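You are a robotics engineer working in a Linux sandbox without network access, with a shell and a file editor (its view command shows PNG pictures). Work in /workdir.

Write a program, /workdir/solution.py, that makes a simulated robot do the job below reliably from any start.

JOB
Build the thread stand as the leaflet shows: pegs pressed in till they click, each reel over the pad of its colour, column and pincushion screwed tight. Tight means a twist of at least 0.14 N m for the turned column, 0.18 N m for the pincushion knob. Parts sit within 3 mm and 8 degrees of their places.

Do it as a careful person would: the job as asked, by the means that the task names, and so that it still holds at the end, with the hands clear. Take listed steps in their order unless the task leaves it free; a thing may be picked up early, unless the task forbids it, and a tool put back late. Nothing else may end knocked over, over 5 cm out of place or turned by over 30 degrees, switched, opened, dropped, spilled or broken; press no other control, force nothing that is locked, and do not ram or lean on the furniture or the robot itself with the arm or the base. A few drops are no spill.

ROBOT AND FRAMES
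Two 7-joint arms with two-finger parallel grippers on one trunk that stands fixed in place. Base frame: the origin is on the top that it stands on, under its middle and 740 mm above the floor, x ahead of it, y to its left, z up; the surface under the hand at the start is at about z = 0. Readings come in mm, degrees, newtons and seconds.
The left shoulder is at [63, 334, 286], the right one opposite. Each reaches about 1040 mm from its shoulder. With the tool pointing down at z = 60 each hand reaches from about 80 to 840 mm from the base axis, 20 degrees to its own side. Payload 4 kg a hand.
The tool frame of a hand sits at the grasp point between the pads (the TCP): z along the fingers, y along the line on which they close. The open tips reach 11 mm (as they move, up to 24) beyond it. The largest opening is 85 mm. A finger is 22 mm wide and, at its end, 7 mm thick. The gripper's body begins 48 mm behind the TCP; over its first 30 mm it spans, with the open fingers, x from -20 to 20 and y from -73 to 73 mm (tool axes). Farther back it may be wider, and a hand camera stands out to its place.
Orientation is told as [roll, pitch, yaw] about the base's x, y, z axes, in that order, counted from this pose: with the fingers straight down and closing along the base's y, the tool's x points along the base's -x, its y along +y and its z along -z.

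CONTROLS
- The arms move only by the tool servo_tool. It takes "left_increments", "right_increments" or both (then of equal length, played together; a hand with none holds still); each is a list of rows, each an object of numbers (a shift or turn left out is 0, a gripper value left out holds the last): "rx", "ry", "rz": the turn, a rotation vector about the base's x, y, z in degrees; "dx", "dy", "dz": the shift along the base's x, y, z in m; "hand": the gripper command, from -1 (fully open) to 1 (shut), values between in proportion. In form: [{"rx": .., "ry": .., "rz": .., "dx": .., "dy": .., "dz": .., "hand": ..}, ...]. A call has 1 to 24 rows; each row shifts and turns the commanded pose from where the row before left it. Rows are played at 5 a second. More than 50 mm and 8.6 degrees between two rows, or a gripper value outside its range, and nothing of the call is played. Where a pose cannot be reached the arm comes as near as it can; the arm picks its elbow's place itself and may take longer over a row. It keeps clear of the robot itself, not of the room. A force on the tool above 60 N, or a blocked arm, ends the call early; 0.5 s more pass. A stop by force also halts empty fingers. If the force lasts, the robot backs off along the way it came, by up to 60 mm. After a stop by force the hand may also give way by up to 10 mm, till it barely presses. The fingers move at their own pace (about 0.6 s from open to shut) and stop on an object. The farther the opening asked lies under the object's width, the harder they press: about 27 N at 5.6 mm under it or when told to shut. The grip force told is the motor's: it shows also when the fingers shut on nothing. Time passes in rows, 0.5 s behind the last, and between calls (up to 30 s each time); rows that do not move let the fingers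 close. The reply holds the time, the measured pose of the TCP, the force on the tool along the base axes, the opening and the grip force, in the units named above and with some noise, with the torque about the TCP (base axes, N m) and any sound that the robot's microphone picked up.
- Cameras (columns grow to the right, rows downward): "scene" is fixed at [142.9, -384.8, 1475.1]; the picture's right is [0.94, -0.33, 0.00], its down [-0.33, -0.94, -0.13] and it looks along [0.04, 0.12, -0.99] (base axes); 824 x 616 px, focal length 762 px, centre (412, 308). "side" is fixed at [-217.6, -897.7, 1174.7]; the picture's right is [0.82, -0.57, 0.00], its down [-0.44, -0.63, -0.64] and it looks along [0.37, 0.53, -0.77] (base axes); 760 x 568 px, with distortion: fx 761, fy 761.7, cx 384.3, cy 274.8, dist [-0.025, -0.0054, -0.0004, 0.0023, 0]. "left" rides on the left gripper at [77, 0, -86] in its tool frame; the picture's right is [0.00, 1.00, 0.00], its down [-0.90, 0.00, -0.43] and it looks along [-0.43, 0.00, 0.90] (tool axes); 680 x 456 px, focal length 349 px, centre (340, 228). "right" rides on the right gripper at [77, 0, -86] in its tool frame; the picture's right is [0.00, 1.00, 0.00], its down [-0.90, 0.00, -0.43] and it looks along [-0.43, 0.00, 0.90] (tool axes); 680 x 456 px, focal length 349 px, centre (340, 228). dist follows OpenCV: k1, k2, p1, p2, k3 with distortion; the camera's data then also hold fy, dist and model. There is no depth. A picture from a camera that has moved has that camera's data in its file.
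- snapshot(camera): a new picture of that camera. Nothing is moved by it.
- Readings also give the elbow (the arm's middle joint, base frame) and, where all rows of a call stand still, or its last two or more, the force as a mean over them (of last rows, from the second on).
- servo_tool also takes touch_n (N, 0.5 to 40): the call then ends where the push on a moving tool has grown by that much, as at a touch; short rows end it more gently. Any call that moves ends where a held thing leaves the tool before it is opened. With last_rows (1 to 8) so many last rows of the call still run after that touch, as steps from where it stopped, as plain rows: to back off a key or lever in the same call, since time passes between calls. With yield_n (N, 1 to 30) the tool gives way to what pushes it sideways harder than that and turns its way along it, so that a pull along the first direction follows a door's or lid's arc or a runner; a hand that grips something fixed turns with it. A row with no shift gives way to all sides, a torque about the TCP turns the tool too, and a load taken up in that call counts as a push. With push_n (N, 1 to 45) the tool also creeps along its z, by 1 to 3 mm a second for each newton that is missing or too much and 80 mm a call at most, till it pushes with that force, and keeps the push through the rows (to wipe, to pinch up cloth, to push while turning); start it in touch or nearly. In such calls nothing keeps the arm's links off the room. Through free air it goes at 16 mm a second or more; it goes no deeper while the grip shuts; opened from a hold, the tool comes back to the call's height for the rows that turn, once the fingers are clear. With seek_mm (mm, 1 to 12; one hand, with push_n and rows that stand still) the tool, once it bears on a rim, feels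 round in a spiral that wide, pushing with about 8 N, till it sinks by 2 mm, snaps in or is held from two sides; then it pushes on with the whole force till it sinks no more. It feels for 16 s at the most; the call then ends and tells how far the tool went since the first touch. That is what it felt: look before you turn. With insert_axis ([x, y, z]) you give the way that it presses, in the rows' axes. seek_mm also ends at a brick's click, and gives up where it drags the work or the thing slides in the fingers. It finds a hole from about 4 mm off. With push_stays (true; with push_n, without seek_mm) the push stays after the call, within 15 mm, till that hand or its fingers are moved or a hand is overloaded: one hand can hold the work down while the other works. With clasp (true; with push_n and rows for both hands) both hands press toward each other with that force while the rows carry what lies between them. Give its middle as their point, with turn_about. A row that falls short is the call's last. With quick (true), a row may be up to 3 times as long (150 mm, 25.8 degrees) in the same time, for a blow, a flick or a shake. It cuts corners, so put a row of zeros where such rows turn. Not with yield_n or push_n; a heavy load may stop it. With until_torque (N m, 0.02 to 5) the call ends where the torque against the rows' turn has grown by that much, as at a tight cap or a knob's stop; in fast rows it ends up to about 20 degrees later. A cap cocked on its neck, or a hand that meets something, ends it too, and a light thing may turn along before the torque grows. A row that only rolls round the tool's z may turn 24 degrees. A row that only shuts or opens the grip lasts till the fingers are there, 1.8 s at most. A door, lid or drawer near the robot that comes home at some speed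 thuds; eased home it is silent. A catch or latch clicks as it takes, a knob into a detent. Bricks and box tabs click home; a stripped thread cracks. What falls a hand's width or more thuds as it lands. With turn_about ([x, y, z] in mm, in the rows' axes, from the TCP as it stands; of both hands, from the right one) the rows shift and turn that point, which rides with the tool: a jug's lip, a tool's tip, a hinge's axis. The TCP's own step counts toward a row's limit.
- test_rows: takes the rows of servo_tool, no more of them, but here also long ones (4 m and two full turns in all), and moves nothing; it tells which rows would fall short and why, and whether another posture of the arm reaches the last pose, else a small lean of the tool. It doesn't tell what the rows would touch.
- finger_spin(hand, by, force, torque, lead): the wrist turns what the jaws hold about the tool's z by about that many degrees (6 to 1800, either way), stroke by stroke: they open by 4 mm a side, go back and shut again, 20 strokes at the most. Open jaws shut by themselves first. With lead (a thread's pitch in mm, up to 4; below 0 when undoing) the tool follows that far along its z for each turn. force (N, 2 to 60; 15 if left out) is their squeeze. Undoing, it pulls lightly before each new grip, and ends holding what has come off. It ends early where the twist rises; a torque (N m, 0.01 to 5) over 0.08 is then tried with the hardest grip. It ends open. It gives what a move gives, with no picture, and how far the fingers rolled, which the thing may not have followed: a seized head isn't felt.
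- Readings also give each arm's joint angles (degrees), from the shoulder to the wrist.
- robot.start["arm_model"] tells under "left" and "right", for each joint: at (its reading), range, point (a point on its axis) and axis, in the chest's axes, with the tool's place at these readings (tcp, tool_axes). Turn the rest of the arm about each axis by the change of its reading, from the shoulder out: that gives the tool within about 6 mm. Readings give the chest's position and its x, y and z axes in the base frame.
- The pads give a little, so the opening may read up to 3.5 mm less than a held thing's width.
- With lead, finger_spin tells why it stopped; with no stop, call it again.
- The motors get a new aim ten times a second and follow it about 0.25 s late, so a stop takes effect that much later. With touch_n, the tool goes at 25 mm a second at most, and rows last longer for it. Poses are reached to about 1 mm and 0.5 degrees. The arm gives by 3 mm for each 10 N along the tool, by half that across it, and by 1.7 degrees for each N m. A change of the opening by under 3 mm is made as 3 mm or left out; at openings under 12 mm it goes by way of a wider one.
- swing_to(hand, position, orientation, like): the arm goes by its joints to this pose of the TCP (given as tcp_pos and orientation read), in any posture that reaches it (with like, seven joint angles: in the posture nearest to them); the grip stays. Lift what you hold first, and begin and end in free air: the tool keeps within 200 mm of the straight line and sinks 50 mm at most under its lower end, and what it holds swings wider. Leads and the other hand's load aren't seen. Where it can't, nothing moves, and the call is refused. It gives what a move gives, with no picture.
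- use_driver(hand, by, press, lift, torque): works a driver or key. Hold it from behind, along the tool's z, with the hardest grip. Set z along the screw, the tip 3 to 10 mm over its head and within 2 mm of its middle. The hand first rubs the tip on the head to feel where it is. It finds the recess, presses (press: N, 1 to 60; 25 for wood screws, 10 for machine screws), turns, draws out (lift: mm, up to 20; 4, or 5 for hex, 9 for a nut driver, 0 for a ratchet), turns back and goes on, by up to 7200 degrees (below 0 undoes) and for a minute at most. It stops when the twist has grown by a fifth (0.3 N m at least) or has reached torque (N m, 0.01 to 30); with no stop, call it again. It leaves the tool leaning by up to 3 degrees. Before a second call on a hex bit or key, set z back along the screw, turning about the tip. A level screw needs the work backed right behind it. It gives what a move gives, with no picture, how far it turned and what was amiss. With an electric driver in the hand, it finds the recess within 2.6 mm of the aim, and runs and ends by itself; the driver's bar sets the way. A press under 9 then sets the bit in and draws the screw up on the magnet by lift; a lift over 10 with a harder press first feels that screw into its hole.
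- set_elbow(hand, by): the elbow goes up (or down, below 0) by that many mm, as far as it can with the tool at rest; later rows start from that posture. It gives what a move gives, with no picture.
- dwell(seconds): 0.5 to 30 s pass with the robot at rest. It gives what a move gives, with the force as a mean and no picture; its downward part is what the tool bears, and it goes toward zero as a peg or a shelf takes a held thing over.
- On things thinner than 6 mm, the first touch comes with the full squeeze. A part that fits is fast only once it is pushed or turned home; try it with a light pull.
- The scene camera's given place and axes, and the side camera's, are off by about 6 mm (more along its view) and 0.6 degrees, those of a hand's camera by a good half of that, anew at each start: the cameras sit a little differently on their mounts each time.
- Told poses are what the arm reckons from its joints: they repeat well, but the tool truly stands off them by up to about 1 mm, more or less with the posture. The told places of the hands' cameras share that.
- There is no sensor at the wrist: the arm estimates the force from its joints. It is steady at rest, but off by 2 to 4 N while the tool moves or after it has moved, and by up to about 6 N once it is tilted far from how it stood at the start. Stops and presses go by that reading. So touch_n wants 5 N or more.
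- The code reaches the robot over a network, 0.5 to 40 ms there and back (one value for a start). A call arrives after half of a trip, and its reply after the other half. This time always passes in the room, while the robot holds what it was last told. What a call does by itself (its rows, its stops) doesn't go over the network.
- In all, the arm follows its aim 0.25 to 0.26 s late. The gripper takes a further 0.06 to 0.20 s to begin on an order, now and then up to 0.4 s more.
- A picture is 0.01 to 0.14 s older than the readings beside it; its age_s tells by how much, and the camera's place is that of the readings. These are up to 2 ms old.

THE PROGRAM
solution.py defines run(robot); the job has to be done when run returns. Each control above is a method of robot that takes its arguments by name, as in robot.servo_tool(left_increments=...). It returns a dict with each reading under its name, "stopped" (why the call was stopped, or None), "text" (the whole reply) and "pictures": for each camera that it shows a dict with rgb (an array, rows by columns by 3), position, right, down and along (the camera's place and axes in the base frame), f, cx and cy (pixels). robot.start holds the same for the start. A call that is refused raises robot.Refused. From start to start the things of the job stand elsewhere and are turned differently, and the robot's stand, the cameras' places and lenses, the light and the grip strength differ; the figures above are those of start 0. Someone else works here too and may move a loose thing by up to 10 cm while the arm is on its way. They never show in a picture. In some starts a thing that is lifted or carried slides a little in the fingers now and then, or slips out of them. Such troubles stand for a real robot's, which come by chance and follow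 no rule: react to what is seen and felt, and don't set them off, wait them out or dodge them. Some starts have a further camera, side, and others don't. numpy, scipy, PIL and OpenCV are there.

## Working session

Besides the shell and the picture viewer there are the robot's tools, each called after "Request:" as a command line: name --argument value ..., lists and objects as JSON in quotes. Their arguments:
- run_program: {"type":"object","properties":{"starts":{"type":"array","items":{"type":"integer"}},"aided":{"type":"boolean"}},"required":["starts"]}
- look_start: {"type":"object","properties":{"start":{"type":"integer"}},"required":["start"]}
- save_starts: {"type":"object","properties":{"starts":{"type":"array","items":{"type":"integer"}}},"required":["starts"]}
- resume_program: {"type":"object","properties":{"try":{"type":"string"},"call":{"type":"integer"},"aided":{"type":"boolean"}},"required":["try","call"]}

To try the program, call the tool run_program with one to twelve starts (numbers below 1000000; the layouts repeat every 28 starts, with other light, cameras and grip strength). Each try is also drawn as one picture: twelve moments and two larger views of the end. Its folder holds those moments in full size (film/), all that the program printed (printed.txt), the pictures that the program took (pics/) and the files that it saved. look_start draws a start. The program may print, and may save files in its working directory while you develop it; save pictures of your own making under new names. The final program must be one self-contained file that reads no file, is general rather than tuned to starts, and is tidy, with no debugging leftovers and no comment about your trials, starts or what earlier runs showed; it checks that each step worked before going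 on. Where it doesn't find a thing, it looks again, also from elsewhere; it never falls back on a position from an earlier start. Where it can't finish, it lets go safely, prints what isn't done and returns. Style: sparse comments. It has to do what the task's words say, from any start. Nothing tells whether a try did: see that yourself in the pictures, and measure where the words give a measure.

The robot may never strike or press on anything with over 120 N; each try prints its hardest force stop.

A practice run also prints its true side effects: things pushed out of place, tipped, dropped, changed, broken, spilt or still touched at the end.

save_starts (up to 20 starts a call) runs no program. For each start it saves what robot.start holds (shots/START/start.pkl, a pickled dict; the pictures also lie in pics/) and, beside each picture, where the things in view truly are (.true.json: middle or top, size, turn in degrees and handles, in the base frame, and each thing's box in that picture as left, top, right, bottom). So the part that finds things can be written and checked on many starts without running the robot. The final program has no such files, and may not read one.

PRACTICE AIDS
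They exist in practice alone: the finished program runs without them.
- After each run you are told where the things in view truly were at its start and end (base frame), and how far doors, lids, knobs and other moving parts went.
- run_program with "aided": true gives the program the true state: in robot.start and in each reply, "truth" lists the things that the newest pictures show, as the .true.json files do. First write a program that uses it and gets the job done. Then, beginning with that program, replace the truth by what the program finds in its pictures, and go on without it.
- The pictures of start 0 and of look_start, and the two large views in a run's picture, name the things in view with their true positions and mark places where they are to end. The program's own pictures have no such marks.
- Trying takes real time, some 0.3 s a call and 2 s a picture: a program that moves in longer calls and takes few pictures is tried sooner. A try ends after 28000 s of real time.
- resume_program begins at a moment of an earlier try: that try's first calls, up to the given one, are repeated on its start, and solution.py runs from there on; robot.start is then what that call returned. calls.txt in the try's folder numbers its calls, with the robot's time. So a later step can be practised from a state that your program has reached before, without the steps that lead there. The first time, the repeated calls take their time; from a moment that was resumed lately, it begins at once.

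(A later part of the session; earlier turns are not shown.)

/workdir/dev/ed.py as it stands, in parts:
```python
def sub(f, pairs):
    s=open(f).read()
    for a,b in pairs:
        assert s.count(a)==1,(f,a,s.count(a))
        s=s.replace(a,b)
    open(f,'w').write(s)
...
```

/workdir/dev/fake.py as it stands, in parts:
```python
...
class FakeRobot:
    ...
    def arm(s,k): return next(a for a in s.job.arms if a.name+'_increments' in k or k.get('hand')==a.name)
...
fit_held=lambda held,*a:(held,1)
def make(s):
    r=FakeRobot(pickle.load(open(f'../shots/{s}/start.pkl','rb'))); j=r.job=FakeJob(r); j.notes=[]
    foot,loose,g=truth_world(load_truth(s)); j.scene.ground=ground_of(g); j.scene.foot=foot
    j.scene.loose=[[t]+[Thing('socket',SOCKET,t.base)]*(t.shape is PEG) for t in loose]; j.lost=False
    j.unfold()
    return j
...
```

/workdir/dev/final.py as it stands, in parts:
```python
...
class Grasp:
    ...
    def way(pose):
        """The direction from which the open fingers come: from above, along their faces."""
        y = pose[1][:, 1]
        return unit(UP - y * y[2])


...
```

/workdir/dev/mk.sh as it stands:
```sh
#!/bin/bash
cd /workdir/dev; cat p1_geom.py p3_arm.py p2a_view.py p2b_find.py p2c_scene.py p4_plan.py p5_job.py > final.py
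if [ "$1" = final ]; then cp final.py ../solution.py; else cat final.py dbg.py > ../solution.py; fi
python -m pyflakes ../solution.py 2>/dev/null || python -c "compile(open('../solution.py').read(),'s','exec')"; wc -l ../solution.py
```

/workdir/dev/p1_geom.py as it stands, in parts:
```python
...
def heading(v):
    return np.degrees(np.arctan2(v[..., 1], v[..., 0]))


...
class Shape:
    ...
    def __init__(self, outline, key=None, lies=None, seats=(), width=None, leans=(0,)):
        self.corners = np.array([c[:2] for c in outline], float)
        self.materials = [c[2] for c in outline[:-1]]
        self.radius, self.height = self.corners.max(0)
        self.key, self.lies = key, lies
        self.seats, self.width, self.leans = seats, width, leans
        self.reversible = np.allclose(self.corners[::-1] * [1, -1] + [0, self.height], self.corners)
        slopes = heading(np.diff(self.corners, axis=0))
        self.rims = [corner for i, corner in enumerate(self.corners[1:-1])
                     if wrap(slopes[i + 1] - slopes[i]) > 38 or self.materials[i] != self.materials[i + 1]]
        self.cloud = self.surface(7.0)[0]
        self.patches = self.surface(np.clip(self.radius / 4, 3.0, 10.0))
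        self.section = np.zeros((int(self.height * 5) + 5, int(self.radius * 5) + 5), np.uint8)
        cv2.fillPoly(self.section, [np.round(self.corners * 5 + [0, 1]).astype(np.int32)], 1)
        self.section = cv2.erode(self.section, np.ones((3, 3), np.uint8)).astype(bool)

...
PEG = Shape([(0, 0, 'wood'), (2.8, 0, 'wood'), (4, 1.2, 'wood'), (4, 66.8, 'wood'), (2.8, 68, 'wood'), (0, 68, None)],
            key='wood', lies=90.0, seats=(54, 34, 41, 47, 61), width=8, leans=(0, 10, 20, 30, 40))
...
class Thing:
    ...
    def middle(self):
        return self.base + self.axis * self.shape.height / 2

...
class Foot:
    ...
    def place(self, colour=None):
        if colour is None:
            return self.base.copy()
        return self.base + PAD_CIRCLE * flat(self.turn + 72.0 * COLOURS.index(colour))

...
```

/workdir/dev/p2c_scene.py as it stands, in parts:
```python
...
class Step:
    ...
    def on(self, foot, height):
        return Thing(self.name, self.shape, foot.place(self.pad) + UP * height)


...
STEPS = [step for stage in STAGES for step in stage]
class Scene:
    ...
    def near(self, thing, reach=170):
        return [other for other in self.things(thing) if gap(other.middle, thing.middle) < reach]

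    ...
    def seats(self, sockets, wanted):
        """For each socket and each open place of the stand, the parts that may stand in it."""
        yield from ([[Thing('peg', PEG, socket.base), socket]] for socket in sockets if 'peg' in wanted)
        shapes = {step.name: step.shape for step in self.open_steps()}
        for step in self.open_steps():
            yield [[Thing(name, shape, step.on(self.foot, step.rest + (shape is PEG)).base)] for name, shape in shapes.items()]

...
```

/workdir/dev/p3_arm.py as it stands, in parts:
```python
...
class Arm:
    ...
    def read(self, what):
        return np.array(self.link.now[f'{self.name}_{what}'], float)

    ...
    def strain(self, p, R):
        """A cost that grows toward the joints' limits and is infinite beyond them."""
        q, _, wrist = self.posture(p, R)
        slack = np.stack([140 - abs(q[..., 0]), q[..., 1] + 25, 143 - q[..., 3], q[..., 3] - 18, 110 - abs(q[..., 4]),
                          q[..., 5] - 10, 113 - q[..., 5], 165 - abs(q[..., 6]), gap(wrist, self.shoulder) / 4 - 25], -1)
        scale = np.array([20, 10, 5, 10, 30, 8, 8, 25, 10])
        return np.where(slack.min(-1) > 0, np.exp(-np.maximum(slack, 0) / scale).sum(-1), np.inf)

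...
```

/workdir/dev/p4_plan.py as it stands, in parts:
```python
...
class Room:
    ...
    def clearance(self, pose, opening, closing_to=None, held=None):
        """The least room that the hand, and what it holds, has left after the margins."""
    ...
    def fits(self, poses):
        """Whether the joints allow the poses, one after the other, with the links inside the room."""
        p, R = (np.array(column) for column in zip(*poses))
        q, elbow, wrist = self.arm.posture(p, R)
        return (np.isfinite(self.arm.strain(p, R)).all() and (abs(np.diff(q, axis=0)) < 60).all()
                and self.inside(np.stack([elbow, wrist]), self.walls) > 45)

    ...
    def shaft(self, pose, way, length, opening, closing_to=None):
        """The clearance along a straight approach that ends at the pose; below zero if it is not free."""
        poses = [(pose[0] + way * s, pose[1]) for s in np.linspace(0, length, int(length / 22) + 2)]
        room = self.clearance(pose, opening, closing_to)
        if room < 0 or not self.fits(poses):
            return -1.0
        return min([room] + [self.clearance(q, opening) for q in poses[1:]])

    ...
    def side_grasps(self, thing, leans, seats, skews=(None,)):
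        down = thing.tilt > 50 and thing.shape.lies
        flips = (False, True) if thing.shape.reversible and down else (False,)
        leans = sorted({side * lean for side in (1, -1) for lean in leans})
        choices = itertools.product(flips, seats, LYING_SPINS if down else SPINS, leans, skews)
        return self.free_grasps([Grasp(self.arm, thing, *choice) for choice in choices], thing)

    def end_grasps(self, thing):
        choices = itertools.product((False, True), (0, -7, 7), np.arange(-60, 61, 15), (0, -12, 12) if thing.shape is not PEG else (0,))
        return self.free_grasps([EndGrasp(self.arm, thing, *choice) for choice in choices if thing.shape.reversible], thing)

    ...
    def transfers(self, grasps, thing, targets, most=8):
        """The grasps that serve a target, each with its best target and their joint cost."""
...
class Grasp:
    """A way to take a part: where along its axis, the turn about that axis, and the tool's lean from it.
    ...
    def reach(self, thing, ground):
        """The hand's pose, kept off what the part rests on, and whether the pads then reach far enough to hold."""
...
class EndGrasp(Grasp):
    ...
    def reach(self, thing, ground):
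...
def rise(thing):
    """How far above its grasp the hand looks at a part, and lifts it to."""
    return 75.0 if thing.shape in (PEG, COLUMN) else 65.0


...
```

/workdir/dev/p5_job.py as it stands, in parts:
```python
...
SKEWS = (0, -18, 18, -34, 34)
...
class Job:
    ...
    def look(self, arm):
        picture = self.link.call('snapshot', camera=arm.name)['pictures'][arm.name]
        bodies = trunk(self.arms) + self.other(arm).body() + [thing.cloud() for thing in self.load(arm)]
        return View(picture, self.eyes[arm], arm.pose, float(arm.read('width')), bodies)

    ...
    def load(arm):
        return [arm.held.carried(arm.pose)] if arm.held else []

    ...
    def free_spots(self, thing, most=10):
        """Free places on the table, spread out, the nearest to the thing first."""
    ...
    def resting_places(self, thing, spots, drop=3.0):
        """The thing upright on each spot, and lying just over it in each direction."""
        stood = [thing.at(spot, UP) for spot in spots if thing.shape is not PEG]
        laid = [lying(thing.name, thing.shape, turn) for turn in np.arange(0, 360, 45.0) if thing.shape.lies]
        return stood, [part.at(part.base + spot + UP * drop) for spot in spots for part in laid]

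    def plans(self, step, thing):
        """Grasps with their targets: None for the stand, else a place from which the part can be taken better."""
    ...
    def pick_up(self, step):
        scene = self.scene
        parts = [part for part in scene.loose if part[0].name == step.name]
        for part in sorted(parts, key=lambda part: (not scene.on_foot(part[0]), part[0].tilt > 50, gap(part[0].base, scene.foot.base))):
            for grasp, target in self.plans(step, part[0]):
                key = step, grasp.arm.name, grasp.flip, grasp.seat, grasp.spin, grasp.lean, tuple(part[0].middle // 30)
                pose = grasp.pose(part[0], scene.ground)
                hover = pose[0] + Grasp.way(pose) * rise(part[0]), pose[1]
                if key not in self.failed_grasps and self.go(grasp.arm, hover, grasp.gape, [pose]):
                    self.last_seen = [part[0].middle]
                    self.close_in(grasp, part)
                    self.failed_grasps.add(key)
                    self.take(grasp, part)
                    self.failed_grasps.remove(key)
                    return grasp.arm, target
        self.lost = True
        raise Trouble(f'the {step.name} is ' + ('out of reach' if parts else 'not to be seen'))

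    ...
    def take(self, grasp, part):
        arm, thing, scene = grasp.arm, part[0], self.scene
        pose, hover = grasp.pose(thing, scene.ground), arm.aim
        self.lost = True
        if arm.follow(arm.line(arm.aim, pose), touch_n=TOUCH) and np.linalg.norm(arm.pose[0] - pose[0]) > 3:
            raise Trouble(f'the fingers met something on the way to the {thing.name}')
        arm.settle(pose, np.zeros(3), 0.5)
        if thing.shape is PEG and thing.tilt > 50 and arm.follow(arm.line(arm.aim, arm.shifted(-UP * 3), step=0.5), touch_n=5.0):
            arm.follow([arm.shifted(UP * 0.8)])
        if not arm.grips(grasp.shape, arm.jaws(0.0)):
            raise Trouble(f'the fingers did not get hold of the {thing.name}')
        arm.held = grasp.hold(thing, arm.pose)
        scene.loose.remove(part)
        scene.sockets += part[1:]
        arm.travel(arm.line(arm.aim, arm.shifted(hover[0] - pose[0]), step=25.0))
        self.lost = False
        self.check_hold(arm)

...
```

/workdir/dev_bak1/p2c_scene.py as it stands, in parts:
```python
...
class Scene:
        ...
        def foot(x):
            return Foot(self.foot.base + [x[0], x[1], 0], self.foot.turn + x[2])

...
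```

```bash
cd /workdir/dev; sed -n 290,560p p5_job.py; cat collect.py
```

```text
        arm.aim = arm.pose

    def withdraw(self, arm, height=70.0):
        arm.travel(arm.line(arm.aim, arm.shifted(Grasp.way(arm.aim) * height), step=25.0))

    def put_down(self, arm, target):
        """Sets the held part on a free place of the table, if there is a way there."""
        spin = self.carry(arm, target, 45.0)
        if spin is None:
            return False
        held, support = fit_held(arm.held, self.look(arm))
        arm.held = held if support > 0.5 else arm.held
        pose = set_down(arm.held, target, spin)
        arm.travel(arm.line(arm.aim, (pose[0] + UP * 15, pose[1])))
        arm.follow(arm.line(arm.aim, (pose[0] - UP * 6, pose[1]), step=3.0), touch_n=5.0)
        self.check_hold(arm)
        self.let_go(arm)
        self.scene.loose.append([target.at(target.base - UP * target.cloud()[:, 2].min())])
        self.withdraw(arm)
        return True

    def put_aside(self, arm):
        """Gets rid of the held part: on a free place if there is a way to one, else on what lies below it."""
        thing = self.load(arm)[0]
        for drop in (3.0, 9.0, 18.0):
            if any(self.put_down(arm, place) for place in sum(self.resting_places(thing, self.free_spots(thing), drop), [])):
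                return
        arm.follow(arm.line(arm.aim, arm.shifted(-UP * thing.cloud()[:, 2].min()), step=5.0), touch_n=5.0)
        self.let_go(arm)
        self.lost = True
        self.withdraw(arm)

    # ------------------------------------------------------------ fitting

    def aim_at(self, arm, step, touched):
        """Finds the foot and the held part in one picture."""
        view = self.look(arm)
        arm.held, support = fit_held(arm.held, view, touched)
        if support < 0.5:
            self.put_aside(arm)
            raise Trouble(f'the {step.name} lay askew in the fingers')
        if not self.scene.fit_foot(view, self.load(arm)):
            self.lost = True
            raise Trouble('the foot is not where it was')

    def mount(self, arm, step):
        """Lowers the held part into its place."""
        scene = self.scene
        spin = self.carry(arm, step.on(scene.foot, step.rest), step.entry - step.rest + 25)
        if spin is None:
            self.put_aside(arm)
            raise Trouble(f'there is no way to bring the {step.name} to the stand')

        def pose_at(height):
            return set_down(arm.held, step.on(scene.foot, height), spin)

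        def height():
            return arm.held.carried(arm.pose).base[2] - scene.foot.base[2]

        def lower(to, touch):
            return arm.follow(arm.line(arm.aim, arm.shifted(UP * (to - height())), step=4.0), touch_n=touch)

        for attempt in range(4):
            self.aim_at(arm, step, attempt > 0)
            arm.travel(arm.line(arm.aim, pose_at(step.entry + 20)))
            if not lower(step.entry + 3.5, TOUCH):
                arm.settle(pose_at(step.entry + 3.5), arm.held.base)
                lower(step.rest - 3, TOUCH)
            self.check_hold(arm)
            if height() > step.entry - 3.5 and attempt >= 2 and step.shape is not KNOB:
                arm.follow([arm.aim] * 4, push_n=10.0, seek_mm=5.0, insert_axis=[0, 0, -1])
            if height() < max(step.entry - 3.5, step.rest + 2.5):
                break
            arm.held = arm.held.at(arm.held.base + arm.pose[1].T @ UP * (step.entry - 0.7 - height()))
            arm.travel(arm.line(arm.aim, arm.shifted(UP * 25)))
        else:
            self.put_aside(arm)
            raise Trouble(f'the {step} does not go in')
        for _ in range(2):
            if height() > step.rest + 1.5:
                lower(step.rest - 3, 2 * TOUCH)
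        scene.mounted[step] = step.rest

    def press(self, arm, step, force):
        """Presses the part down with the shut fingers."""
        thing = step.on(self.scene.foot, self.scene.mounted[step])
        aside, outward = 0.0 if step.shape is PEG else 12.0, heading(thing.base - arm.shoulder)
        for turn in sorted(SPINS, key=lambda turn: abs(wrap(turn - outward))):
            pose = upright(thing.top + UP * (tip_reach(0.0) + 3) + aside * flat(turn), turn)
            if self.go(arm, (pose[0] + UP * 25, pose[1]), 0.0, [pose]):
                arm.travel(arm.line(arm.aim, pose))
                arm.settle(pose, np.zeros(3), 0.5)
                arm.follow(arm.line(arm.aim, arm.shifted(-UP * 14), step=2.0), touch_n=TOUCH)
                # Under load the hand creeps away from its shoulder, which would jam a peg.
                arm.follow(arm.line(arm.aim, arm.shifted(-flat(outward) * force / 6), step=force / 72), push_n=force)
                arm.follow([arm.shifted(UP * 25)] * 2)
                arm.aim = arm.pose
                arm.travel(arm.line(arm.aim, (pose[0] + UP * 35, pose[1])), Grasp.opening(step.shape))
                return True
        return False

    def click(self, arm, step):
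        """Pushes the peg home, first as it is held, then from above."""
        if arm.held:
            if not self.link.clicked:
                arm.follow(arm.line(arm.aim, arm.shifted(-UP * 8), step=2.0))
            self.let_go(arm)
            self.withdraw(arm)
        for force in (30.0, 44.0, 44.0):
            if not self.link.clicked:
                self.check_seat(arm, step)
                arm = next((arm for arm in (arm, self.other(arm)) if self.press(arm, step, force)), arm)
        if not self.link.clicked:
            del self.scene.mounted[step]
            self.lost = True
            raise Trouble(f'the {step} has not clicked')

    def regrip(self, arm, step):
        """Puts open fingers round the part, on its axis; returns the arm that could."""
        for arm in (arm, self.other(arm)):
            thing = step.on(self.scene.foot, self.scene.mounted[step])
            for turn in heading(thing.base - arm.shoulder) + np.array([0, 36, -36]):
                seat = UP * (step.shape.seats[0] + tip_reach(step.shape.width) - 12)
                pose = upright(thing.base + seat, turn)
                if self.go(arm, (pose[0] + UP * 70, pose[1]), step.shape.width + 14, [pose]):
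                    self.check_seat(arm, step)
                    pose = upright(step.on(self.scene.foot, self.scene.mounted[step]).base + seat, turn)
                    arm.travel(arm.line(arm.aim, (pose[0] + UP * 60, pose[1])))
                    if arm.follow(arm.line(arm.aim, pose), touch_n=TOUCH):
                        raise Trouble(f'the fingers met something on the way to the {step}')
                    arm.settle(pose, np.zeros(3))
                    return arm
        raise Trouble(f'the {step} cannot be reached from above')

    def screw(self, arm, step):
        """Turns the part until its twist is reached and it is seen to be down."""
        held = arm.held
        if held and (angle(held.axis, -UP) > 2 or abs(held.base[0]) > 1.2):
            self.let_go(arm)
            self.withdraw(arm)
        if not arm.held:
            arm = self.regrip(arm, step)
        arm.held, tight = None, False
        for _ in range(5):
            reply = arm.spin(by=720, lead=PITCH, torque=step.twist)
            tight = 'torque asked for' in reply['text']
            if tight:
                break
        self.withdraw(arm)
        arm.unwind()
        self.scene.mounted[step] = step.home
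        self.check_seat(arm, step)
        if not tight or self.scene.mounted[step] != step.home:
            raise Trouble(f'the {step} is not screwed tight')

    def check_seat(self, arm, step):
        """Sees that the part sits in its place, and how high."""
        scene, view = self.scene, self.look(arm)
        if not scene.fit_foot(view, [step.on(scene.foot, scene.mounted[step])], without=step):
            self.lost = True
            raise Trouble('the foot is not where it was')
        thing, support = fit_height(step.on(scene.foot, step.home), view, scene.stand(without=step), step.entry - step.home)
        if support < 0.45:
            del scene.mounted[step]
            self.lost = True
            raise Trouble(f'the {step} is not in its place')
        height = thing.base[2] - scene.foot.base[2]
        scene.mounted[step] = step.home if height < step.home + 2.8 else height

    def install(self, step):
        scene = self.scene
        arm = next((arm for arm in self.arms if arm.held), None)
        if step not in scene.mounted:
            arm = arm or self.fetch(step)
            self.link.clicked = False
            self.mount(arm, step)
        elif arm is None:
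            arm = self.view_stand(step)
        if step.shape is PEG:
            self.click(arm, step)
        elif step.twist:
            self.screw(arm, step)
        else:
            if arm.held:
                self.let_go(arm)
                self.withdraw(arm)
            self.check_seat(arm, step)
            if scene.mounted[step] != step.home:
                self.press(arm, step, 12.0)
                raise Trouble(f'the {step} is not down')

    def view_stand(self, step):
        """Brings a hand over the step's place."""
        top = step.on(self.scene.foot, step.home).top
        for arm in sorted(self.arms, key=lambda arm: arm.parked):
            if self.go(arm, upright(top + UP * 80, heading(top - arm.shoulder)), Grasp.opening(step.shape)):
                return arm
        raise Trouble('the stand cannot be reached')

    # ------------------------------------------------------------ the whole

    def recover(self):
        """Brings the hands up into free air, as far as they reach."""
        for arm in self.arms:
            arm.aim = arm.pose
            if arm.held and not arm.grips(arm.held.shape, arm.read('width')):
                arm.held, self.lost = None, True
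                self.last_seen.append(arm.aim[0])
            if arm.aim[0][2] < 220:
                if not arm.held and arm.read('grasp_force') > 5:
                    arm.jaws(min(float(arm.read('width')) + 12, JAW_SPAN))
                lifts = [arm.shifted(Grasp.way(arm.aim) * s) for s in np.linspace(0, min(220 - arm.aim[0][2], 110), 12)]
                top = next((pose for pose in lifts[::-1] if np.isfinite(arm.strain(*pose))), lifts[5])
                arm.follow(arm.line(arm.aim, top, step=25.0) + [top])
                arm.aim = arm.pose
            arm.unwind()

    def next_step(self, queue):
        """A step that is under way, else one whose part has come to lie on the foot, else the first."""
        held = [arm.held.name for arm in self.arms if arm.held]
        in_the_way = [part[0].name for part in self.scene.loose if self.scene.on_foot(part[0])]
        return max(queue, key=lambda step: (step in self.scene.mounted, step.name in held, step.name in in_the_way))

    def build(self):
        self.unfold()
        for stage in STAGES:
            queue, setbacks = list(stage), 0
            while queue:
                step = queue[0]
                try:
                    if self.lost:
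                        self.survey()
                    step = self.next_step(queue)
                    self.install(step)
                    self.done.append(step)
                    self.surveys = setbacks = 0
                    queue.remove(step)
                except (Trouble, self.link.robot.Refused) as trouble:
                    print(f'Setback: {trouble}.')
                    self.recover()
                    setbacks += 1
                    if setbacks > SETBACKS:
                        raise GiveUp(f'the {step} could not be fitted')
                    queue.append(queue.pop(queue.index(step)))

    def finish(self):
        """Puts down what is still held and takes the hands away."""
        for arm in self.arms:
            try:
                if arm.held:
                    self.put_aside(arm)
                if self.scene.foot:
                    self.park(arm)
            except (Trouble, GiveUp, self.link.robot.Refused) as trouble:
                print(f'While clearing the hands: {trouble}.')


def run(robot):
    job = Job(robot)
    try:
        job.build()
    except GiveUp as reason:
        print(f'Giving up: {reason}.')
    job.finish()
    left = [str(step) for step in STEPS if step not in job.done]
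    print('Not done: ' + ', '.join(left) + '.' if left else 'The thread stand is built.')

# ---- data collection
_rng = np.random.default_rng()
def _around(job, point):
    views = []
    for arm in sorted(job.arms, key=lambda arm: abs(gap(point, arm.shoulder) - 420)):
        outward = heading(point - arm.shoulder)
        for roll, height in ((0, 200), (-75, 170), (75, 170)):
            for out in (10, 45, 80):
                if len(views) < 3 and job.go(arm, upright(point * [1, 1, 0] + out * flat(outward) + UP * height, outward + roll), JAW_SPAN):
                    views.append(job.look(arm)); views[-1].truth = _S['truth']; break
    return views
def _pack(v, job):
    pic = {k: x for k, x in v.picture.items() if k != 'rgb'}
    return dict(pic=pic, png=cv2.imencode('.png', v.rgb)[1], hand='left' if v.eye is job.eyes[job.arms[0]] else 'right', pose=v.pose, opening=v.opening, clear=np.packbits(v.clear), truth=v.truth)
def _record(job, tag, dropped):
    job.recover(); views = []; sc = job.scene
    look = job.look
    def lk(arm):
        v = look(arm); v.truth = _S['truth']; return v
    job.look = lk
    for arm in job.arms:
        if arm.aim[0][2] < 260: job.park(arm)
    job.surveys = 0
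    for arm in job.arms: views += job.sweep(arm, INNER_STATIONS[::-1])
    for arm, wall in zip(job.arms, (sc.ground.left, -sc.ground.right)):
        views += job.sweep(arm, [(x, min(y, wall - 140), turn) for x, y, turn in OUTER_STATIONS if wall > 560])
    wide = len(views)
    views += _around(job, sc.foot.base)
    if tag != 'reels': views += _around(job, np.mean([s.base for s in _S['sockets']], 0) + [25, 0, 0])
    job.look = look
    pickle.dump(dict(views=[_pack(v, job) for v in views], wide=wide, foot=(sc.foot.base, sc.foot.turn), mounted={STEPS.index(s): h for s, h in sc.mounted.items()},
                     sockets=[s.base for s in _S['sockets']], ground=dict(sc.ground.__dict__), dropped=dropped,
                     eyes={a.name: dict(job.eyes[a].__dict__) for a in job.arms}), open(tag + '.pkl', 'wb'))
def _drop(job, step, where):
    arm, target = job.pick_up(step)
    width = arm.held.shape.width; tail = [arm.aim] * 2
    if where > 0:
        for _, spin, pose in job.room(arm).placings(arm.held, step.on(job.scene.foot, step.rest)):
            poses = job.route(arm, (pose[0] + UP * (step.entry - step.rest + 25), pose[1]))
            if poses:
                k = int(np.clip(where * len(poses), 1, len(poses) - 1)); 
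                rows = arm.rows(poses[:k + 3][:24]); rows[min(k, len(rows) - 1)]['hand'] = 1 - 2 * (width + 7) / 85
                job.link.call('servo_tool', **{arm.name + '_increments': rows}); arm.aim = arm.pose; tail = None
                break
    if tail:
        pose = arm.aim[0] + UP * 15 + _rng.normal(size=3) * 1.5, about(flat(_rng.random() * 360), _rng.uniform(0, 4)) @ arm.aim[1]
        arm.follow([pose, pose], width + 7)
    arm.opening = width + 7; arm.held = None; arm.follow([arm.aim] * 3)
    LOG('DROP', step, where, arm.pose[0])
    return step.name, where, arm.pose[0]
def _build(job):
    job.unfold(); job.survey(); _S['sockets'] = [p[1] for p in job.scene.loose if len(p) > 1]
    for tag, steps, keep in (('pegs', STAGES[0], 2), ('reels', STAGES[1], 0), ('rest', STEPS[10:], 0)):
        steps = list(steps); dropped = []
        if tag != 'rest': _rng.shuffle(steps)
        for i, step in enumerate(steps):
            try:
                if i < keep: job.install(step)
                else: dropped.append(_drop(job, step, 0 if _rng.random() < .35 else _rng.uniform(.2, 1)))
            except (Trouble, GiveUp, job.link.robot.Refused) as e:
                LOG('skip', step, e); job.recover()
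                for arm in job.arms:
                    if arm.held: arm.jaws(arm.held.shape.width + 10); arm.held = None
        try: _record(job, tag, dropped)
        except Trouble as e: LOG('no record', e)
Job.build = _build
```

```bash
cd /workdir/dev; cat ed.py; cat fake.py | head -120; cat t26.py
```

```text
def sub(f, pairs):
    s=open(f).read()
    for a,b in pairs:
        assert s.count(a)==1,(f,a,s.count(a))
        s=s.replace(a,b)
    open(f,'w').write(s)
def between(f,a,b,new):
    s=open(f).read(); i=s.index(a); j=s.index(b,i) if b else len(s); open(f,'w').write(s[:i]+new+s[j:])
import time,sys,os,pickle
for f in ('p1_geom','p3_arm','p2a_view','p2b_find','p2c_scene','p4_plan','p5_job','truthlib'):
    exec(compile(open(f+'.py').read(),f+'.py','exec'))
np.set_printoptions(precision=1,suppress=True,linewidth=200)
def ground_of(g):
    G=Ground.__new__(Ground); G.right,G.left,G.far=g.right-10,g.left-20,g.far+3
    G.boards={n:(np.array(b,float),np.array([133.,138.]),np.eye(2)) for n,b in zip(('tray','wood'),g.b)}
    return G
class FakeRobot:
    class Refused(Exception): pass
    def __init__(s,start): s.start=start; s.job=None; s.t=0
    def put(s,arm,p,R,w=None):
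        o={f'{arm.name}_tcp_pos':p,f'{arm.name}_orientation':Rotation.from_matrix(R@LEVEL).as_euler('xyz',degrees=True),f'{arm.name}_elbow':arm.posture(p,R)[1],f'{arm.name}_joint angles':arm.posture(p,R)[0],'text':'heard: snap torque asked for','stopped':None}
        if w is not None: o[f'{arm.name}_width']=w
        return o
    def arm(s,k): return next(a for a in s.job.arms if a.name+'_increments' in k or k.get('hand')==a.name)
    def servo_tool(s,**k):
        a=s.arm(k); p,R=a.pose; w=None
        for r in k[a.name+'_increments']:
            p=p+1000*np.array([r['dx'],r['dy'],r['dz']]); R=Rotation.from_rotvec([r['rx'],r['ry'],r['rz']],degrees=True).as_matrix()@R
            if 'hand' in r: w=max((1-r['hand'])*42.5, s.job.want if r['hand']==1 else 0)
            s.t+=.2
        o=s.put(a,p,R,w)
        if k.get('touch_n')==5 and not a.held: return dict(o,stopped='touch',**{a.name+'_tcp_pos':p+UP*5})
        return o
    def test_rows(s,**k): return dict(text='')
    def swing_to(s,**k): return s.put(s.arm(k),np.array(k['position']),Rotation.from_euler('xyz',k['orientation'],degrees=True).as_matrix()@LEVEL)
    def finger_spin(s,**k): return dict(text='torque asked for')
class FakeJob(Job):
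    want=0; notes=[]
    def look(s,arm): return None
    def survey(s):
        s.lost=False; s.notes.append('SURVEY')
    def close_in(s,g,part): s.want=g.shape.width; s.notes.append('%s%s:%s%s%d'%(part[0].name[:3],'*'*int(part[0].tilt>50),'E'*(type(g) is EndGrasp),g.arm.name[0],g.lean))
    def aim_at(s,*a): pass
    def check_seat(s,*a): pass
    def put_down(s,arm,t): r=Job.put_down(s,arm,t); s.notes+=['STAND' if t.tilt<50 else 'RELAY']*r; return r
    def regrip(s,arm,step): s.notes.append('regrip'); return Job.regrip(s,arm,step)
    def route(s,arm,pose,opening=None):
        r=Job.route(s,arm,pose,opening)
        if r is None: s.notes.append('NOROUTE-'+sys._getframe(1).f_code.co_name+'-'+sys._getframe(2).f_code.co_name); s.bad=(arm,arm.aim,pose,opening,arm.held)
        return r
fit_held=lambda held,*a:(held,1)
def make(s):
    r=FakeRobot(pickle.load(open(f'../shots/{s}/start.pkl','rb'))); j=r.job=FakeJob(r); j.notes=[]
    foot,loose,g=truth_world(load_truth(s)); j.scene.ground=ground_of(g); j.scene.foot=foot
    j.scene.loose=[[t]+[Thing('socket',SOCKET,t.base)]*(t.shape is PEG) for t in loose]; j.lost=False
    j.unfold()
    return j
if __name__=='__main__':
  for s in (map(int,sys.argv[1:]) if sys.argv[1:] else range(28)):
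    j=make(s); t0=time.time()
    for arm in j.arms:
        n=0; base=j.scene.foot.base; outward=heading(base-arm.shoulder)
        for roll,height in ((0,230),(-75,170),(75,155)):
            n+=any(j.go(arm,upright(base+out*flat(outward)+UP*height,outward+roll),JAW_SPAN) for out in (10,45,80))
        if n<3: j.notes.append(f'CAL{n}')
    j.unfold=lambda:None
    try: j.build(); j.finish()
    except GiveUp as e: j.notes.append('GIVEUP '+str(e))
    print(s,' '.join(j.notes),'%.0fs'%(time.time()-t0),flush=True)
exec(open('fake.py').read().split("if __name__")[0])
SH={s.name:s.shape for s in STEPS}; SH['socket']=SOCKET
sel=sys.argv[2].split(',') if len(sys.argv)>2 else None
for s,tag,g,foot,mounted,sockets,loose in pickle.load(open('dropped.pkl','rb')):
    if tag not in sys.argv[1] or (sel and str(s) not in sel): continue
    stage={'pegs':STAGES[0],'reels':STAGES[1],'rest':STEPS[10:]}[tag]; names={x.name for x in stage}; res=[]
    for k,p in enumerate(loose):
        if p[0][0] not in names: continue
        j=make(s%28); sc=j.scene; sc.ground.__dict__.update(g); sc.foot=Foot(*foot)
        parts=[[Thing(n,SH[n],b,a) for n,b,a in q] for q in loose]; me=parts[k]; th=me[0]
        if th.tilt<4 and not sc.on_foot(th): continue
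        sc.sockets=[Thing('socket',SOCKET,b) for b in sockets]
        if tag=='pegs':
            sc.mounted={STEPS[i]:STEPS[i].home for i in mounted}; step=next(x for x in stage if x not in sc.mounted)
            sc.loose=[me]+[q for q in parts if q[0].shape is not PEG]
        else:
            step=next(x for x in stage if x.name==th.name); i=STEPS.index(step); before=STEPS[:5] if tag=='reels' else STEPS[:i]
            sc.mounted={x:x.home for x in before}; sc.loose=[me]+[q for q in parts if q[0].name not in names and q[0].name not in [x.name for x in before]]
            sc.sockets+=[x for q in parts for x in q[1:]]
        t0=time.time(); j.notes=[]
        try: j.install(step); r=''
        except (Trouble,GiveUp) as e: r=' FAIL '+str(e)[-14:]+str(th.middle.round())
        res.append('%s/%.0f%s %s%s %.0fs'%(th.name[:3],th.tilt,'F'*int(sc.on_foot(th)),' '.join(n.split(':')[-1] for n in j.notes)[:60],r,time.time()-t0))
    print(s,' | '.join(res),flush=True)
```

```bash
cd /workdir/dev; python - <<'E'
from ed import *
sub('p1_geom.py',[("        self.seats, self.width, self.leans = seats, width, leans\n","        self.seats, self.width, self.leans, self.plain = seats, width, leans, self\n")])
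sub('p5_job.py',[("""        held, support = fit_held(arm.held, self.look(arm))
        arm.held = held if support > 0.5 else arm.held
""","""        if arm.held.shape is arm.held.shape.plain:
            held, support = fit_held(arm.held, self.look(arm))
            arm.held = held if support > 0.5 else arm.held
"""),
("""        thing = self.load(arm)[0]
        for drop""","""        thing = self.load(arm)[0]
        thing.shape = thing.shape.plain
        for drop"""),
("key = step, grasp.arm.name, grasp.flip, grasp.seat, grasp.spin, grasp.lean, tuple(part[0].middle // 30)","key = step, grasp.arm.name, grasp.flip, grasp.seat, grasp.spin, grasp.lean, grasp.skew, tuple(part[0].middle // 30)"),
("if thing.shape is PEG and thing.tilt > 50 and arm.follow","if grasp.shape is PEG and thing.tilt > 50 and arm.follow"),
])
E
./mk.sh; export OMP_NUM_THREADS=1 OPENBLAS_NUM_THREADS=1; (python fake.py $(seq 0 13) > f1.out 2>&1 &) ; timeout 560 python fake.py $(seq 14 27) > f2.out 2>&1; cat f1.out f2.out | cut -c1-250
```

```text
2010 ../solution.py
0 peg:l0 peg:l10 peg:r-20 peg:r-10 peg:r-10 red:r0 yel:r0 gre:l-10 blu:l0 whi:r0 col:r-10 regrip dis:r0 kno:r0 8s
1 peg:r0 peg:r0 peg:r0 peg:r-10 peg:r-10 red:l-10 yel:l-10 gre:r0 blu:r10 whi:l-20 col:r0 dis:r-15 kno:r0 7s
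2 peg:l0 peg:l0 peg:l0 peg:l10 peg:r-20 red:r0 yel:r0 gre:r0 blu*:r-30 whi*:r-45 col:l0 dis:r-8 kno:r0 7s
3 peg:r0 peg:r0 peg:l0 peg:l0 peg:l0 red:l-10 yel:l-20 gre:r0 blu*:l60 STAND blu:l0 whi:l-30 col:l0 dis:r-8 kno:r0 12s
4 peg:l0 peg:l0 peg:l0 peg:l0 peg:l-20 red:l-20 yel:r-10 gre:r0 blu:r0 whi:l-20 col:l0 dis:r-8 kno:l0 8s
5 peg:l0 peg:l10 peg:r-20 peg:r-10 peg:r-10 red:r0 yel:r0 gre:r0 blu:r0 whi*:r-45 col:r-10 regrip dis:r-8 kno:r0 6s
6 peg:l0 peg:l0 peg:l-20 peg:l20 peg:r-20 red:r0 yel:r0 gre*:r-60 blu:r-10 whi:r0 col:l0 dis:r-15 kno:r-10 regrip 7s
7 peg:l0 peg:l0 peg:l10 peg:l20 peg:r-20 red:r0 yel:r0 gre:r0 blu:r-20 whi*:r60 STAND whi:r-20 col:l0 dis:r-15 kno:l0 11s
8 peg:l0 peg:l10 peg:r-20 peg:r-10 peg:r-10 red:r0 yel:r0 gre:r0 blu*:r-45 whi:r0 col:r-10 regrip dis:r0 kno:r0 6s
9 peg:l0 peg:l0 peg:l0 peg:l10 peg:r-20 red:r0 yel:r0 gre:r0 blu:r0 whi:r0 col:l0 dis:r-8 kno:r0 7s
10 peg:r0 peg:r0 peg:r0 peg:r0 peg:r-10 red:l-20 yel*:l60 STAND yel:l-30 gre:l-20 blu:l-20 whi:l-20 col:r0 dis:r-8 kno:r0 7s
11 peg:l0 peg:l0 peg:l10 peg:l20 peg:r-20 red:r-10 yel:r-10 gre:l-10 blu:l-20 whi:r-20 col:l0 dis:r-15 kno:r-10 regrip 7s
12 peg:l0 peg:l10 peg:r-20 peg:r-10 peg:r-10 red:r0 yel:r0 gre:l0 blu:l0 whi:r0 col:r-10 regrip dis:r-8 kno:r0 7s
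13 peg:l0 peg:l10 peg:r-20 peg:r-10 peg:r-10 red:r0 yel:r0 gre:r0 blu*:r-45 whi:r0 col:r-10 regrip dis:r-8 kno:r0 6s
14 peg:l10 peg:l20 peg:r-20 peg:r-10 peg:r-20 red:l0 yel*:l60 RELAY yel*:r60 STAND yel:r-10 gre:r0 blu:l0 whi:l-20 col:l10 regrip dis:r-8 kno:r0 16s
15 peg:l0 peg:l0 peg:l0 peg:l10 peg:r-20 red:r0 yel:r0 gre:r0 blu:r0 whi:r0 col:l0 dis:l8 kno:l0 8s
16 peg:r0 peg:r0 peg:r0 peg:r-10 peg:r-10 red*:l75 RELAY red*:l-45 yel:l-20 gre:l-20 blu:l-30 whi:l-30 col:r0 dis:r-15 kno:r0 11s
17 peg:l0 peg:l0 peg:l0 peg:l10 peg:r-20 red:r0 yel*:El-30 RELAY yel*:l60 gre:l-10 blu:r0 whi:r0 col:l0 dis:r-8 kno:r0 11s
Setback: the green reel is out of reach.
Setback: the green reel is out of reach.
Setback: the green reel is out of reach.
Setback: the green reel is out of reach.
Setback: the green reel is out of reach.
Setback: the green reel is out of reach.
Setback: the green reel is out of reach.
Setback: the green reel is out of reach.
Setback: the green reel is out of reach.
Setback: the green reel is out of reach.
Setback: the green reel is out of reach.
Setback: the green reel is out of reach.
18 peg:l0 peg:l0 peg:l0 peg:l0 peg:l-20 red:l0 yel:r0 SURVEY blu:r-20 whi:l-45 SURVEY SURVEY SURVEY SURVEY SURVEY SURVEY SURVEY SURVEY SURVEY SURVEY GIVEUP the green reel could not be fitted 75s
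19 peg:l0 peg:l0 peg:l0 peg:l10 peg:r-20 red:r0 yel:r0 gre:r0 blu:r0 whi:r0 col:l0 dis:r-8 kno:r0 7s
20 peg:l0 peg:l10 peg:r-20 peg:r-10 peg:r-10 red:r0 yel:r0 gre:r0 blu:r-10 whi:r0 col:r-10 regrip dis:r0 kno:r0 6s
21 peg:l0 peg:l10 peg:r-20 peg:r-10 peg:r-10 red:l0 yel:r-10 gre*:r60 STAND gre:r0 blu:r0 whi*:r-45 col:r-10 regrip dis:r0 kno:r0 9s
22 peg:l0 peg:l10 peg:r-20 peg:r-10 peg:r-10 red:r0 yel:r0 gre:r-10 blu*:r-45 whi:r0 col:r-10 regrip dis:r0 kno:r0 6s
23 peg:r0 peg:r0 peg:r0 peg:r-10 peg:r-10 red:r10 yel:l-20 gre:l-10 blu:l-30 whi:l-20 col:r0 dis:r-15 kno:r0 6s
24 peg:r0 peg:r0 peg:r0 peg:r0 peg:r-10 red:l-10 yel:l-20 gre:l-30 blu:l-30 whi:l-10 col:r0 dis:r-8 kno:r0 5s
25 peg:l0 peg:l0 peg:l0 peg:l10 peg:r-20 red:r0 yel:r-10 gre:r0 blu:r0 whi:r0 col:l0 dis:r-8 kno:r0 7s
26 peg:l0 peg:l10 peg:r-20 peg:r-10 peg:r-10 red:r-10 yel:r0 gre:r0 blu:r-10 whi:r0 col:r-10 regrip dis:r-8 kno:r-10 regrip 7s
27 peg:l0 peg:l0 peg:l0 peg:l10 peg:r-20 red:r0 yel:r-20 gre*:r60 STAND gre:r0 blu:r0 whi:r0 col:l0 dis:r-8 kno:r0 11s
```

```bash
cd /workdir/dev; export OMP_NUM_THREADS=1 OPENBLAS_NUM_THREADS=1; cat f1.out | tail -5 | cut -c1-200; cat > t27.py <<'E'
exec(open('fake.py').read().split("if __name__")[0])
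def why(room, grasps, thing):
    c=collections.Counter(); arm=room.arm
    for g in grasps:
        pose,holds=g.reach(thing,room.ground)
        if not holds: c['nohold']+=1; continue
        if pose[1][2,2]>=-0.4: c['flat']+=1; continue
        if not np.isfinite(arm.strain(*pose)): c['joint']+=1; continue
        r=room.clearance(pose,g.gape,g.shape.width)
        if r<0:
            t,b=room.things,room.robot; far=np.array([[9e3,9e3,9e3]]); tag=[]
            room.things=far; 
            if room.clearance(pose,g.gape,g.shape.width)>=0: tag='things'
            else:
                room.things=t; room.robot=far
                if room.clearance(pose,g.gape,g.shape.width)>=0: tag='robot'
                else:
                    room.things=far
                    tag='both' if room.clearance(pose,g.gape,g.shape.width)>=0 else 'ground/wall'
            room.things,room.robot=t,b; c[tag]+=1; continue
        poses=[(pose[0]+Grasp.way(pose)*s,pose[1]) for s in np.linspace(0,rise(thing),4)]
        if not room.fits(poses): c['fits']+=1; continue
        if room.shaft(pose,Grasp.way(pose),rise(thing),g.gape,g.shape.width)<0: c['shaft']+=1; continue
        c['ok']+=1
    return dict(c)
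def report(j,th):
    print(th.name,th.middle,th.axis.round(2),'near',[(t.name,t.middle.round()) for t in j.scene.near(th,110)], j.scene.ground.left,j.scene.ground.right,j.scene.ground.far)
    for arm in j.arms:
        room=j.room(arm,th); room.free_grasps=lambda gs,t,room=room:why(room,gs,t)
        if th.tilt>50: print(' ',arm.name,'usual',room.side_grasps(th,(30,45,60),th.shape.seats[:1]),'tight',room.side_grasps(th,(30,45,60,75,90,120),th.shape.seats,SKEWS),'end',room.end_grasps(th))
        else: print(' ',arm.name,room.side_grasps(th,th.shape.leans,th.shape.seats,(0,)))
if __name__=='__main__':
    j=make(18); sc=j.scene
    sc.loose=[p for p in sc.loose if p[0].name in ('green reel','column','dish','knob')]
    th=next(p[0] for p in sc.loose if p[0].name=='green reel'); report(j,th)
    sc.mounted={s:s.home for s in STEPS[:10] if s.name!='green reel'}
    print([(g.arm.name,g.lean,t) for g,t in itertools.islice(j.plans(STEPS[7],th),5)])
E
python t27.py; diff ../dev_bak1/p5_job.py p5_job.py | grep -n -A25 "def plans" | head -5; grep -n -A45 "def plans" ../dev_bak1/p5_job.py
```

```text
9 peg:l0 peg:l0 peg:l0 peg:l10 peg:r-20 red:r0 yel:r0 gre:r0 blu:r0 whi:r0 col:l0 dis:r-8 kno:r0 7s
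10 peg:r0 peg:r0 peg:r0 peg:r0 peg:r-10 red:l-20 yel*:l60 STAND yel:l-30 gre:l-20 blu:l-20 whi:l-20 col:r0 dis:r-8 kno:r0 7s
11 peg:l0 peg:l0 peg:l10 peg:l20 peg:r-20 red:r-10 yel:r-10 gre:l-10 blu:l-20 whi:r-20 col:l0 dis:r-15 kno:r-10 regrip 7s
12 peg:l0 peg:l10 peg:r-20 peg:r-10 peg:r-10 red:r0 yel:r0 gre:l0 blu:l0 whi:r0 col:r-10 regrip dis:r-8 kno:r0 7s
13 peg:l0 peg:l10 peg:r-20 peg:r-10 peg:r-10 red:r0 yel:r0 gre:r0 blu*:r-45 whi:r0 col:r-10 regrip dis:r-8 kno:r0 6s
green reel [234. 436.  15.] [0.1 1.  0. ] near [] 630.0 -660.0 413.0
  left usual {'nohold': 56, 'flat': 4, 'ground/wall': 3, 'joint': 9} tight {'nohold': 1740, 'flat': 60, 'ground/wall': 71, 'ok': 11, 'joint': 276, 'fits': 2} end {'joint': 126, 'ground/wall': 18, 'ok': 18}
  right usual {'nohold': 56, 'flat': 4, 'joint': 10, 'fits': 1, 'shaft': 1} tight {'nohold': 1740, 'flat': 60, 'joint': 253, 'robot': 60, 'shaft': 22, 'ok': 8, 'ground/wall': 12, 'fits': 5} end {'joint': 162}
[]
147:    def plans(self, step, thing):
148-        """Grasps with their targets: None for the stand, else a place from which the part can be taken better."""
149-        rooms = [self.room(arm, thing) for arm in self.arms]
150-        shape = thing.shape
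151-
152-        def grasps(thing):
153-            return [room.grasps(thing, (30, 45, 60) if thing.tilt > 50 else shape.leans, shape.seats[:1]) for room in rooms]
154-
155-        def transfers(thing, grasps, targets):
156-            found = [(cost + 0.5 * grasp.arm.parked, grasp, target)
157-                     for room, free in zip(rooms, grasps) for cost, grasp, target in room.transfers(free, thing, targets)]
158-            return [entry[1:] for entry in sorted(found, key=lambda entry: entry[0])]
159-
160-        def direct(thing, grasps):
161-            return [] if shape is KNOB and thing.tilt > 50 else transfers(thing, grasps, [step.on(self.scene.foot, step.rest)])
162-
163-        usual = grasps(thing)
164-        yield from ((grasp, None) for grasp, _ in direct(thing, usual))
165-        stood, laid = self.resting_places(thing, self.free_spots(thing))
166-        stood = [place for place in stood if direct(place, grasps(place))]
167-        yield from transfers(thing, usual, stood)
168-        if thing.tilt > 50:
169-            steep = [room.grasps(thing, (30, 45, 60, 75, 90), shape.seats, (0, -18, 18, -34, 34)) for room in rooms]
170-            for place in laid if any(steep) else []:
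171-                then = grasps(place)
172-                if direct(place, then) or transfers(place, then, stood[:3]):
173-                    yield from transfers(thing, steep, [place])
174-
175-    def fetch(self, step):
176-        """Picks up the step's part in a way that lets it be fitted."""
177-        for _ in range(4):
178-            arm, target = self.pick_up(step)
179-            if target is None:
180-                return arm
181-            if not self.put_down(arm, target):
182-                self.put_aside(arm)
183-        raise Trouble(f'the {step.name} does not come to lie so that it can be fitted')
184-
185-    def pick_up(self, step):
186-        parts = [part for part in self.scene.loose if part[0].name == step.name]
187-        for part in sorted(parts, key=lambda part: (part[0].tilt > 50, gap(part[0].base, self.scene.foot.base))):
188-            for grasp, target in self.plans(step, part[0]):
189-                key = step, grasp.arm.name, grasp.flip, grasp.seat, grasp.spin, grasp.lean, tuple(part[0].middle // 30)
190-                pose = grasp.pose(part[0], self.scene.ground)
191-                hover = pose[0] + Grasp.way(pose) * rise(part[0]), pose[1]
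192-                if key not in self.failed_grasps and self.go(grasp.arm, hover, grasp.gape, [pose]):
```

```bash
cd /workdir/dev; export OMP_NUM_THREADS=1 OPENBLAS_NUM_THREADS=1; cat > t28.py <<'E'
exec(open('t27.py').read().split("if __name__=='__main__':\n    j=make")[0])
j=make(18); sc=j.scene
sc.loose=[p for p in sc.loose if p[0].name in ('green reel','column','dish','knob')]
th=next(p[0] for p in sc.loose if p[0].name=='green reel')
sc.mounted={s:s.home for s in STEPS[:10] if s.name!='green reel'}; step=STEPS[7]
print(sc.foot.base, sc.foot.place('green'), sc.ground.boards)
spots=j.free_spots(th); print(np.array(spots)[:,:2].tolist())
rooms=[j.room(a,th) for a in j.arms]; shape=th.shape
stood,laid=j.resting_places(th,spots)
tg=[step.on(sc.foot,step.rest)]
def G(t): return [r.side_grasps(t,(30,45,60) if t.tilt>50 else shape.leans,shape.seats[:1]) for r in rooms]
def T(gs,t,ts): return [len(r.transfers(g,t,ts)) for r,g in zip(rooms,gs)]
print('stood',[T(G(p),p,tg) for p in stood])
tight=[r.side_grasps(th,(30,45,60,75,90,120),shape.seats,SKEWS)+r.end_grasps(th) for r in rooms]
for p in laid[:24]:
    g=G(p); print(p.middle.round(),round(heading(p.axis)),[len(x) for x in g],T(g,p,tg),T(g,p,stood[:3]),T(tight,th,[p]))
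E
python t28.py
```

```text
[223. -23.   0.] [275.3 -40.    0. ] {'tray': (array([ 280., -280.]), array([133., 138.]), array([[1., 0.],
       [0., 1.]])), 'wood': (array([280., 250.]), array([133., 138.]), array([[1., 0.],
       [0., 1.]]))}
[[320.0, 450.0], [270.0, 525.0], [345.0, 525.0], [320.0, -475.0], [270.0, -525.0], [345.0, -550.0], [220.0, -575.0]]
stood [[8, 4], [8, 0], [8, 0], [2, 8], [0, 8], [0, 8], [0, 8]]
[320. 450.  19.] -90 [1, 0] [0, 0] [0, 0] [8, 0]
[320. 450.  19.] -45 [1, 0] [0, 0] [0, 0] [8, 0]
[320. 450.  19.] 0 [0, 0] [0, 0] [0, 0] [8, 0]
[320. 450.  19.] 45 [0, 0] [0, 0] [0, 0] [8, 0]
[320. 450.  19.] 90 [1, 0] [0, 0] [0, 0] [8, 0]
[320. 450.  19.] 135 [1, 0] [0, 0] [0, 0] [8, 0]
[320. 450.  19.] 180 [0, 0] [0, 0] [0, 0] [8, 0]
[320. 450.  19.] -135 [0, 0] [0, 0] [0, 0] [8, 0]
[270. 525.  19.] -90 [0, 0] [0, 0] [0, 0] [8, 0]
[270. 525.  19.] -45 [2, 0] [0, 0] [0, 0] [8, 0]
[270. 525.  19.] 0 [1, 0] [0, 0] [0, 0] [8, 0]
[270. 525.  19.] 45 [0, 0] [0, 0] [0, 0] [8, 0]
[270. 525.  19.] 90 [0, 0] [0, 0] [0, 0] [8, 0]
[270. 525.  19.] 135 [2, 0] [0, 0] [0, 0] [0, 0]
[270. 525.  19.] 180 [1, 0] [0, 0] [0, 0] [8, 0]
[270. 525.  19.] -135 [0, 0] [0, 0] [0, 0] [8, 0]
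[345. 525.  19.] -90 [1, 0] [0, 0] [0, 0] [8, 0]
[345. 525.  19.] -45 [0, 0] [0, 0] [0, 0] [8, 0]
[345. 525.  19.] 0 [0, 0] [0, 0] [0, 0] [8, 0]
[345. 525.  19.] 45 [0, 0] [0, 0] [0, 0] [8, 0]
[345. 525.  19.] 90 [1, 0] [0, 0] [0, 0] [8, 0]
[345. 525.  19.] 135 [0, 0] [0, 0] [0, 0] [0, 0]
[345. 525.  19.] 180 [0, 0] [0, 0] [0, 0] [8, 0]
[345. 525.  19.] -135 [0, 0] [0, 0] [0, 0] [8, 0]
```

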